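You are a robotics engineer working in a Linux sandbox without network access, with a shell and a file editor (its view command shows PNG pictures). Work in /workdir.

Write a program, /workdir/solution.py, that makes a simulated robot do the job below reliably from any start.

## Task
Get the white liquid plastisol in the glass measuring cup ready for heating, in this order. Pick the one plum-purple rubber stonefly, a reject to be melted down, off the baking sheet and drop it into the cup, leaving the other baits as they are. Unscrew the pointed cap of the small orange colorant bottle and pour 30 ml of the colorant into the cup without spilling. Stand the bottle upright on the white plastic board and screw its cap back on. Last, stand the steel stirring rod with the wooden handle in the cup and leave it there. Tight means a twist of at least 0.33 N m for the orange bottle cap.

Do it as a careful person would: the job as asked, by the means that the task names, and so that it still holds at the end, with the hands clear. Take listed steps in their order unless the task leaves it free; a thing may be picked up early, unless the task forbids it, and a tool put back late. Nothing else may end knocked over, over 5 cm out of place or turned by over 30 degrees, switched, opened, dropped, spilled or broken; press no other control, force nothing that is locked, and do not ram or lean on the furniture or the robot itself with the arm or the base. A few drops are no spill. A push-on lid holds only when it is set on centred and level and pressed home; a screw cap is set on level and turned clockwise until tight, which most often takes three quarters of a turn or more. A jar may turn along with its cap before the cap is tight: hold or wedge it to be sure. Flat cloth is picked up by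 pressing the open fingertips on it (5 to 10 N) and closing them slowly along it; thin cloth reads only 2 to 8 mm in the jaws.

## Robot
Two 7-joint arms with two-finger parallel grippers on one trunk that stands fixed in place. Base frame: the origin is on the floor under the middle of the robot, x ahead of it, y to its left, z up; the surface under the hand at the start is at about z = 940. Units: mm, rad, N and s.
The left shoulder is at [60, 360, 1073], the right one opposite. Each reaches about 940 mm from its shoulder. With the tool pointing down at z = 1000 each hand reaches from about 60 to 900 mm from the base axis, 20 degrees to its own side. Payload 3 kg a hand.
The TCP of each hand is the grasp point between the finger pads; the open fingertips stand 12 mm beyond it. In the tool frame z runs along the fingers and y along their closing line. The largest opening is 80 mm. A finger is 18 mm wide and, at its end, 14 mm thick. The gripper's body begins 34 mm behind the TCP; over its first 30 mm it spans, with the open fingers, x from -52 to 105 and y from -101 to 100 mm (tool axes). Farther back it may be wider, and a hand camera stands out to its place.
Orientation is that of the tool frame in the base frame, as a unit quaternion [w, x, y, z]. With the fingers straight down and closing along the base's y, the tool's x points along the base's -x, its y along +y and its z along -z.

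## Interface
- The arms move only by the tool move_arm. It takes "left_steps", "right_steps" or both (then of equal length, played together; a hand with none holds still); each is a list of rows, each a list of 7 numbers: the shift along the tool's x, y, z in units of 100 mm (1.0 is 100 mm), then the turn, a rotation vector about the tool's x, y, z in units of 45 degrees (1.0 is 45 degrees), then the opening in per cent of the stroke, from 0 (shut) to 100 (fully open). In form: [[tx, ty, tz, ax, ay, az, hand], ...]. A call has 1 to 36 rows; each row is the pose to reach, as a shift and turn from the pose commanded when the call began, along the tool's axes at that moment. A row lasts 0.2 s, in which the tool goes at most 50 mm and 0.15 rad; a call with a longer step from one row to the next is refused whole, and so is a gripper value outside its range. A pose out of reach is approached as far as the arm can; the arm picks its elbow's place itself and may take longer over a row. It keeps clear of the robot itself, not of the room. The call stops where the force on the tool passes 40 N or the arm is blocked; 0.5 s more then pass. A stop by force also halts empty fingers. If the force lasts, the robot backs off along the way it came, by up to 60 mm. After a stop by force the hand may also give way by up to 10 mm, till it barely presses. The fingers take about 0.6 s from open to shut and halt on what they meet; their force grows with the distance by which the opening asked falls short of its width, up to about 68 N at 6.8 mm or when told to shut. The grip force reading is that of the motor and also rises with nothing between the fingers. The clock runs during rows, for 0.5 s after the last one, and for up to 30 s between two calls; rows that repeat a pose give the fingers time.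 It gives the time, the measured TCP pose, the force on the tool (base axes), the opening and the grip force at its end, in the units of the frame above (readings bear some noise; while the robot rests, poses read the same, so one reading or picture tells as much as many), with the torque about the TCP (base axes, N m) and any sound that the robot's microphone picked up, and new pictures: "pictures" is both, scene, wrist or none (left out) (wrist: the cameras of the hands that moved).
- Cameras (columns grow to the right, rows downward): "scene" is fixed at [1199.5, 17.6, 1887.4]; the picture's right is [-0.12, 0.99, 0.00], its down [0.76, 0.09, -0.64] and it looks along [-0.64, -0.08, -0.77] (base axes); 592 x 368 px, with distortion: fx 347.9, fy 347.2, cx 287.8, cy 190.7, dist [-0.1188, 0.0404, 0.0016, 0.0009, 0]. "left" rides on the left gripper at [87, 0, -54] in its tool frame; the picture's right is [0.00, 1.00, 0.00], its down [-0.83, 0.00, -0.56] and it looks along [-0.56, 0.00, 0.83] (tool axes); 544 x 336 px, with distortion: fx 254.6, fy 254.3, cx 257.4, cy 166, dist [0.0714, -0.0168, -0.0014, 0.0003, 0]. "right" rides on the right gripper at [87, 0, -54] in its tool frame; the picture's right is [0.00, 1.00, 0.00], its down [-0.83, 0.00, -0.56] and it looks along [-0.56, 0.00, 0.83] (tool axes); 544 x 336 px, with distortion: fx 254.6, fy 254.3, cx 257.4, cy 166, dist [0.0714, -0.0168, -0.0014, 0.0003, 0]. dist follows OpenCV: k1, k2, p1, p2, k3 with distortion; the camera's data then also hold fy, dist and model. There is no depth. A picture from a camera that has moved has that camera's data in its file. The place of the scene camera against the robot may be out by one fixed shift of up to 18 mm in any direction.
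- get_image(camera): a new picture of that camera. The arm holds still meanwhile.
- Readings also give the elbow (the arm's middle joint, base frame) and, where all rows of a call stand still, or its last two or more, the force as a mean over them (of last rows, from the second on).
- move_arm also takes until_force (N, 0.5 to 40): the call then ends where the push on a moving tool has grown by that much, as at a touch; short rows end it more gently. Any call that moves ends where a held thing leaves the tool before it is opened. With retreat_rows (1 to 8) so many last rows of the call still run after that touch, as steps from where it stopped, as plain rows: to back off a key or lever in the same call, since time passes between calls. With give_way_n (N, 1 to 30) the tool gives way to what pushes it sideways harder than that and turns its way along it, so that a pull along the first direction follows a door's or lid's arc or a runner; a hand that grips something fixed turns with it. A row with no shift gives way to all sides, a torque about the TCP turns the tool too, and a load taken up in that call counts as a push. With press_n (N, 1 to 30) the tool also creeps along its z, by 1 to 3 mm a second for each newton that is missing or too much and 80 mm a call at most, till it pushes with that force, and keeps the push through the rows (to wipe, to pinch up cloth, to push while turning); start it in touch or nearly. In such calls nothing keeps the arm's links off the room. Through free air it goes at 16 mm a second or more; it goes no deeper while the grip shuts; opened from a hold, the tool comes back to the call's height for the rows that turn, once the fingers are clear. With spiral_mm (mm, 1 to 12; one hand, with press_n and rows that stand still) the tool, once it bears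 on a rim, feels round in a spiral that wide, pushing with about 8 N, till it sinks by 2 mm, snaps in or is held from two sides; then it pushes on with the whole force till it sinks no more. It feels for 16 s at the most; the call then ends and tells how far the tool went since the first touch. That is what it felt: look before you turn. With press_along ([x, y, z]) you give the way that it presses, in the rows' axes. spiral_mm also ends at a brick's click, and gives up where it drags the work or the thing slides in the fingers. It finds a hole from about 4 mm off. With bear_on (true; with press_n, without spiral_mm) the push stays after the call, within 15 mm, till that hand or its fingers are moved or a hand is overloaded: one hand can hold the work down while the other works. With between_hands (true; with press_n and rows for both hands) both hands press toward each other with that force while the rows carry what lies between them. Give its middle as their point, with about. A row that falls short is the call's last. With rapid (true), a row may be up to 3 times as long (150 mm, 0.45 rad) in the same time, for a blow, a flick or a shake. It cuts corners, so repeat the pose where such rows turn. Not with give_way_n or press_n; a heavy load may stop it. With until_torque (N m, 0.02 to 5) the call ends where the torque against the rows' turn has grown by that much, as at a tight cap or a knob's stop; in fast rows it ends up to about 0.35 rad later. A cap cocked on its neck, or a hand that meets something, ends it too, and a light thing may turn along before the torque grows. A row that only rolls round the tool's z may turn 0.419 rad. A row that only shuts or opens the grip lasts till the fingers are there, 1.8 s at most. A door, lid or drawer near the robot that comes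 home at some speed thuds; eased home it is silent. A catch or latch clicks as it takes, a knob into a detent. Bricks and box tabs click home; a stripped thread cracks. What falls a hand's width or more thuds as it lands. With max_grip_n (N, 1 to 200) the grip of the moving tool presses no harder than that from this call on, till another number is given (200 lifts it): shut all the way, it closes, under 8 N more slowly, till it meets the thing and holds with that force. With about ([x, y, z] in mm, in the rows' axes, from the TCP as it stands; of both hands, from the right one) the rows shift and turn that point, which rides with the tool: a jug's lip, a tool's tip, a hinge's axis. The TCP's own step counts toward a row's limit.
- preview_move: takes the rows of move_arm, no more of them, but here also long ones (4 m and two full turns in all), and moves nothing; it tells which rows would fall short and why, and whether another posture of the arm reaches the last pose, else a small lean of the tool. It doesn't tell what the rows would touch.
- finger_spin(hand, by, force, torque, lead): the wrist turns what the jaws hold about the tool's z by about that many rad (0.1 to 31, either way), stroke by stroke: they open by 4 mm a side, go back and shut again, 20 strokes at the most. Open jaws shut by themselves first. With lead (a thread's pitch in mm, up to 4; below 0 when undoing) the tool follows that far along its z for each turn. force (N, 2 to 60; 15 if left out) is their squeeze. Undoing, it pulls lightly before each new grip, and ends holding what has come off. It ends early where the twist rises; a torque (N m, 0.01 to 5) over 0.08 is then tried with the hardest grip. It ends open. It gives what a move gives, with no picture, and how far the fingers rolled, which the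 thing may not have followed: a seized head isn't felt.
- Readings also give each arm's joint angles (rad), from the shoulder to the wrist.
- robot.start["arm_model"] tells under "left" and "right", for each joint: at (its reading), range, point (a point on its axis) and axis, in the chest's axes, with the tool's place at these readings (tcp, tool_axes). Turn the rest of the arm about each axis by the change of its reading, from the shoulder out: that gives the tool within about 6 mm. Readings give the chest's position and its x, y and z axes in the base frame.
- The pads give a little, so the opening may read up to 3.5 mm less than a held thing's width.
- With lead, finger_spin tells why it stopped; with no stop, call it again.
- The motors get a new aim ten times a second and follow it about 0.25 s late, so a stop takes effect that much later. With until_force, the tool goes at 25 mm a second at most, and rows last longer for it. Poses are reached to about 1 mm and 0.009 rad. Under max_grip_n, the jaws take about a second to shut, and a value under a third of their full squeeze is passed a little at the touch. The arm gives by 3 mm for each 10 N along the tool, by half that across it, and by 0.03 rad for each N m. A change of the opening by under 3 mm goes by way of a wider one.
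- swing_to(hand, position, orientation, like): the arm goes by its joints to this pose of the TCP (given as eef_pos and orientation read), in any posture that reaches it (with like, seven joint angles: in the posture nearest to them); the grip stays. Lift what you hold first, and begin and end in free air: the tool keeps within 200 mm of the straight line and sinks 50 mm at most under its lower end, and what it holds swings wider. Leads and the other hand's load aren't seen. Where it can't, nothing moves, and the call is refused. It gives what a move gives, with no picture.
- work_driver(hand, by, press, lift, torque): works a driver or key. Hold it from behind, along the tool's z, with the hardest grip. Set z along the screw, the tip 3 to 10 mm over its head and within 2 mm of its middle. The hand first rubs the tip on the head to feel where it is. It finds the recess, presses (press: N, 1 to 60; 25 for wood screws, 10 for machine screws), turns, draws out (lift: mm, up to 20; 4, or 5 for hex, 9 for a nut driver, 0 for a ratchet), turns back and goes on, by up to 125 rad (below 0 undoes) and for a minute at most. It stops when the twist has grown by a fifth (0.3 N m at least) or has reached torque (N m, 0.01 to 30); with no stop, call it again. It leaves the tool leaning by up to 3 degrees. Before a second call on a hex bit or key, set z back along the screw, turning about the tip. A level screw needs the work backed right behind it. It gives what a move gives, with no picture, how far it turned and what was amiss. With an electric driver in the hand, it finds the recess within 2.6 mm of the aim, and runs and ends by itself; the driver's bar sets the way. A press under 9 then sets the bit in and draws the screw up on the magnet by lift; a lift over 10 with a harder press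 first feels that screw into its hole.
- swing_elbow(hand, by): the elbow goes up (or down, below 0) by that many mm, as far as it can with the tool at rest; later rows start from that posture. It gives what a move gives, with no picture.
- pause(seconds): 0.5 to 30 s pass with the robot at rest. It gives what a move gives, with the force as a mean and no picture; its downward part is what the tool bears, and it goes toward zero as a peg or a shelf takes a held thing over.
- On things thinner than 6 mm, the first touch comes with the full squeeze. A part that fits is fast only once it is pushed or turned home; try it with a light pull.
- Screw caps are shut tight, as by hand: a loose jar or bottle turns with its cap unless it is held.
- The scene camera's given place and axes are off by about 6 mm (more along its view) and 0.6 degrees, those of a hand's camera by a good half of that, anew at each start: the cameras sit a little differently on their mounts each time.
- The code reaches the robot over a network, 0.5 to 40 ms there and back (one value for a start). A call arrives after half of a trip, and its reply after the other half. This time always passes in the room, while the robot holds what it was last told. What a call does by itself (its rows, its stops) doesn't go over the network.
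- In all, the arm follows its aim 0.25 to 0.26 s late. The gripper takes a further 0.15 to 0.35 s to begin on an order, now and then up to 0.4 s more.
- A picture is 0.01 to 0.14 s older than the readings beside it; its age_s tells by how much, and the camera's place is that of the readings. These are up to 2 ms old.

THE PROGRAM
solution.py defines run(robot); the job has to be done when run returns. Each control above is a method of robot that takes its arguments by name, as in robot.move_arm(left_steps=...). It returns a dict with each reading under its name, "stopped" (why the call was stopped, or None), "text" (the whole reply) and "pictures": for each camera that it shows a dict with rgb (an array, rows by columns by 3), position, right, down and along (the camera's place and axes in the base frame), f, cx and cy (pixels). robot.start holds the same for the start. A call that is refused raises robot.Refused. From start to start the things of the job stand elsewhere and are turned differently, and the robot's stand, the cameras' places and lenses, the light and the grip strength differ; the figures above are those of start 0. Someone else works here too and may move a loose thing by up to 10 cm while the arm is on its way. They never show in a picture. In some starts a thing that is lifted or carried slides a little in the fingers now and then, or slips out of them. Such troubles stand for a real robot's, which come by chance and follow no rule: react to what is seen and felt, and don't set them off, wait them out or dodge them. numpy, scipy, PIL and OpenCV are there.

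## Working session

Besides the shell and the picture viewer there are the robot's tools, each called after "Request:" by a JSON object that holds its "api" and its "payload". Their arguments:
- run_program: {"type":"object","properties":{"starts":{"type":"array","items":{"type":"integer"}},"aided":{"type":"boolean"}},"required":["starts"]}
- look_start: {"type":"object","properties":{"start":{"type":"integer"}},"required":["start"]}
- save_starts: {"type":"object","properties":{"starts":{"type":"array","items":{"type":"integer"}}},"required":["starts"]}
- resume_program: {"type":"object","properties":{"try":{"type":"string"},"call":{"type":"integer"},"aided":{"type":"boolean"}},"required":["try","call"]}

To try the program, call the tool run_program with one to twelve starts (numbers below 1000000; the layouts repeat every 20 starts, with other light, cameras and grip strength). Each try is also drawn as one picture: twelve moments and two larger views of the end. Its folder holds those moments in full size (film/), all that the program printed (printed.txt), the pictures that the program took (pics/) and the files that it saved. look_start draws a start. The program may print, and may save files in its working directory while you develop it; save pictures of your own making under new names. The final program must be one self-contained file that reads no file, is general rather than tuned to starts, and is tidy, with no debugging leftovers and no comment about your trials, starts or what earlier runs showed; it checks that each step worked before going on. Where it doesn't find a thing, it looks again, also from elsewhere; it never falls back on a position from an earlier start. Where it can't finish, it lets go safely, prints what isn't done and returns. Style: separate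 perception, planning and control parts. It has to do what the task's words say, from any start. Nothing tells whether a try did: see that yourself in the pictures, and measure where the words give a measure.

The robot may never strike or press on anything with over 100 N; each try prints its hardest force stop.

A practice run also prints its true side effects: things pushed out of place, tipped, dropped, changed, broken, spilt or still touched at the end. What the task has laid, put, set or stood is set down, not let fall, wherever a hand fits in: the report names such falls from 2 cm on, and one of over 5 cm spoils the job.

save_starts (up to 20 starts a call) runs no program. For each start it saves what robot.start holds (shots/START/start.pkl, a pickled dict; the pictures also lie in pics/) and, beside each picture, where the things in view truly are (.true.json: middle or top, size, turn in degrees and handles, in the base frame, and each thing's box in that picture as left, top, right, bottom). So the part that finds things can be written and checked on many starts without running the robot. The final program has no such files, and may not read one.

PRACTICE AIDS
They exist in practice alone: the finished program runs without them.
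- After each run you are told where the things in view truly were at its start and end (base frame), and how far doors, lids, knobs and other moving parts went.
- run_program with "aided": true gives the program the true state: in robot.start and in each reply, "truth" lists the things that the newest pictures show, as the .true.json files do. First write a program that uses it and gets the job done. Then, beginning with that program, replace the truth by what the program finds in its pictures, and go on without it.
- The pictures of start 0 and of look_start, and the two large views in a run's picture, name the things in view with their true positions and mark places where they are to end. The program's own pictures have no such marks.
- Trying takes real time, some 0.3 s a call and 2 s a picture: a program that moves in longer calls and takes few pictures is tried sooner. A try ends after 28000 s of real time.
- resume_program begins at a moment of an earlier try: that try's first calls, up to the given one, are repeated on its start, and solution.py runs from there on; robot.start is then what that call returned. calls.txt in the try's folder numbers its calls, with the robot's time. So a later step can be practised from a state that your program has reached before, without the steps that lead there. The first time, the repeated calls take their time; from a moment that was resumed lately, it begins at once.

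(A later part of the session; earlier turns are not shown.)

View /workdir/dev/o.png

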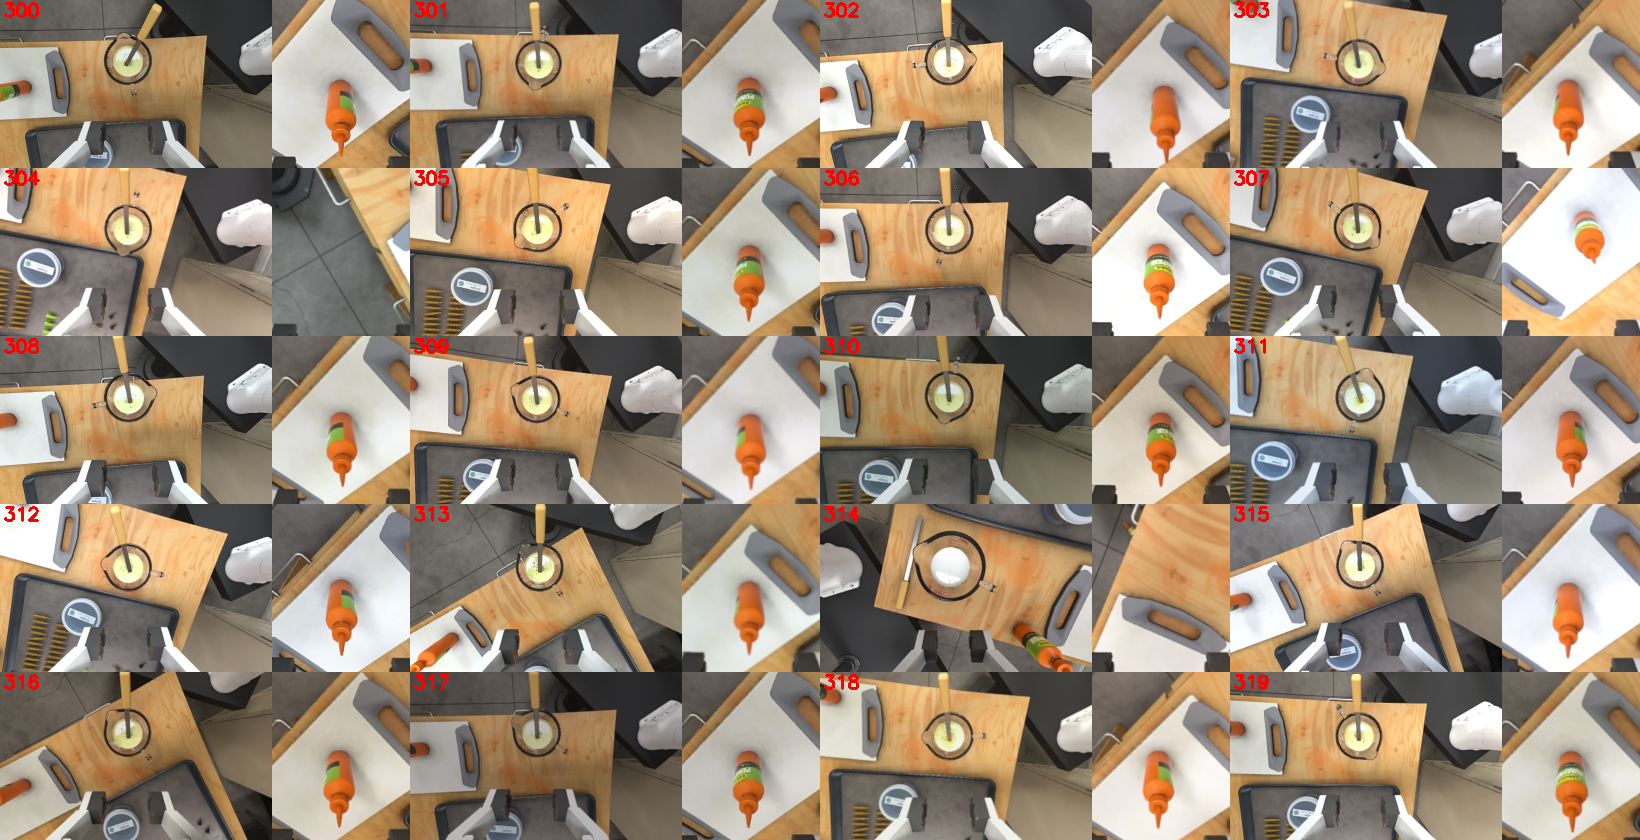

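View /workdir/runs/056_start314/film.png

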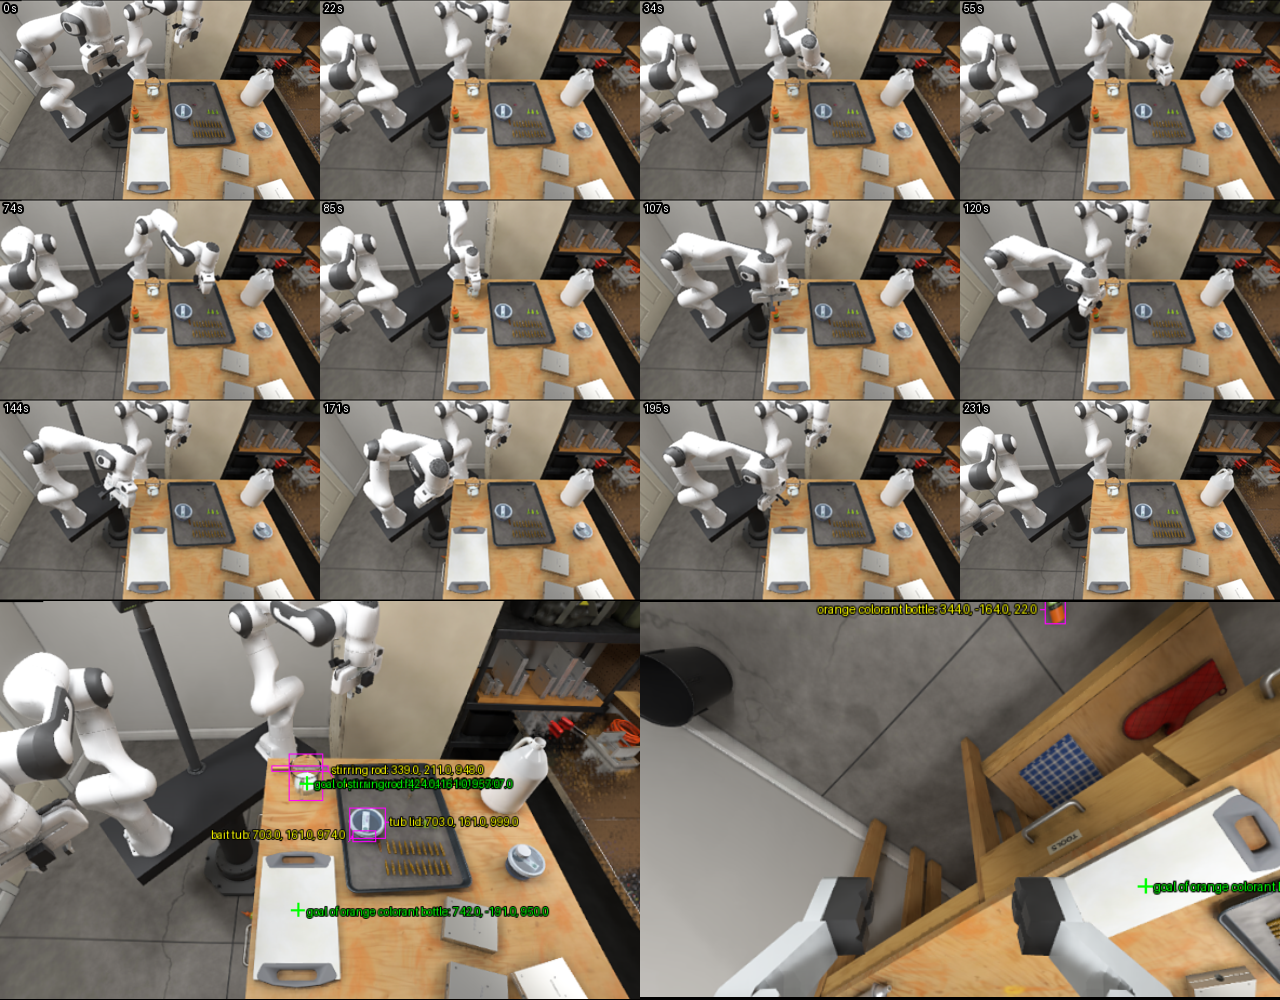

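```bash
cd /workdir; md5sum solution.py; wc -l solution.py; python3 -m py_compile solution.py && echo compiled; grep -nE "truth|open\(|pickle|imwrite|imread|np\.load|np\.save|\.save\(" solution.py | head; grep -niE "#.*(start [0-9]|trial|earlier run|debug|TODO)" solution.py | head; sed -n 1,40p solution.py
```

```text
b3a00c25516f421642c0aec60cc42095  solution.py
2023 solution.py
compiled
"""Get the plastisol in the measuring cup ready for heating.

The plum stonefly is dropped into the cup, 30 ml of colorant are poured in, the bottle is stood
on the board and capped, and the stirring rod is stood in the cup. Units: mm, rad, N and s.
"""
from dataclasses import dataclass
from itertools import combinations, islice, product

import cv2
import numpy as np
from scipy import ndimage
from scipy.optimize import least_squares
from scipy.spatial.transform import Rotation

# Sizes of the things; heights are given above what they stand on.
TABLE_Z = 940.0
CUP_HEIGHT, CUP_RIM_RADIUS, CUP_FLOOR, CUP_TAPER = 116.0, 53.0, 4.0, 0.13
LIQUID_HEIGHT, LIQUID_RADIUS, ML_PER_MM = 37.0, 41.5, 5.6
TUB_HEIGHT, TUB_RADIUS = 65.0, 57.0
BOARD_HEIGHT, BOARD_WIDTH, BOARD_LENGTH, BOARD_WHITE_LENGTH = 11.0, 225.0, 394.0, 300.0
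SHEET_RIM, FLY_HEIGHT = 25.0, 8.0
ROD_STEEL, ROD_HANDLE, ROD_STEEL_WIDTH, ROD_HANDLE_WIDTH, ROD_AXIS_HEIGHT = 150.0, 72.0, 11.5, 18.0, 8.0
BOTTLE_RADIUS, MOUTH_HEIGHT, MOUTH_RADIUS, CAP_RADIUS, BOTTLE_HEIGHT = 22.0, 126.0, 9.2, 11.8, 161.0
BODY_OUTLINE = [(20.5, 0), (22, 3), (22, 96), (21.2, 99), (17.6, 103.5), (10.9, 111), (9.2, 113.2), (12.3, 113.6),
                (12.3, 114.7), (9.2, 115.1)]
NECK_OUTLINE = [(MOUTH_RADIUS, MOUTH_HEIGHT)]
CAP_OUTLINE = [(CAP_RADIUS, 118.5), (CAP_RADIUS, 128.3), (11, 129), (5, 129), (1.3, BOTTLE_HEIGHT)]
CAP_SLOPE = 0.31        # how steeply the axis of the cap points down when it lies on its side

CAMERA_IN_TOOL = np.array([87.0, 0.0, -54.0])
CAMERA_AXES_IN_TOOL = np.array([[0.0, -0.83, -0.56], [1.0, 0.0, 0.0], [0.0, -0.56, 0.83]])
UP = np.array([0.0, 0.0, 1.0])
deg = np.radians


def heading(angle):
    return np.array([np.cos(angle), np.sin(angle), 0.0])


def bearing(vector):
```

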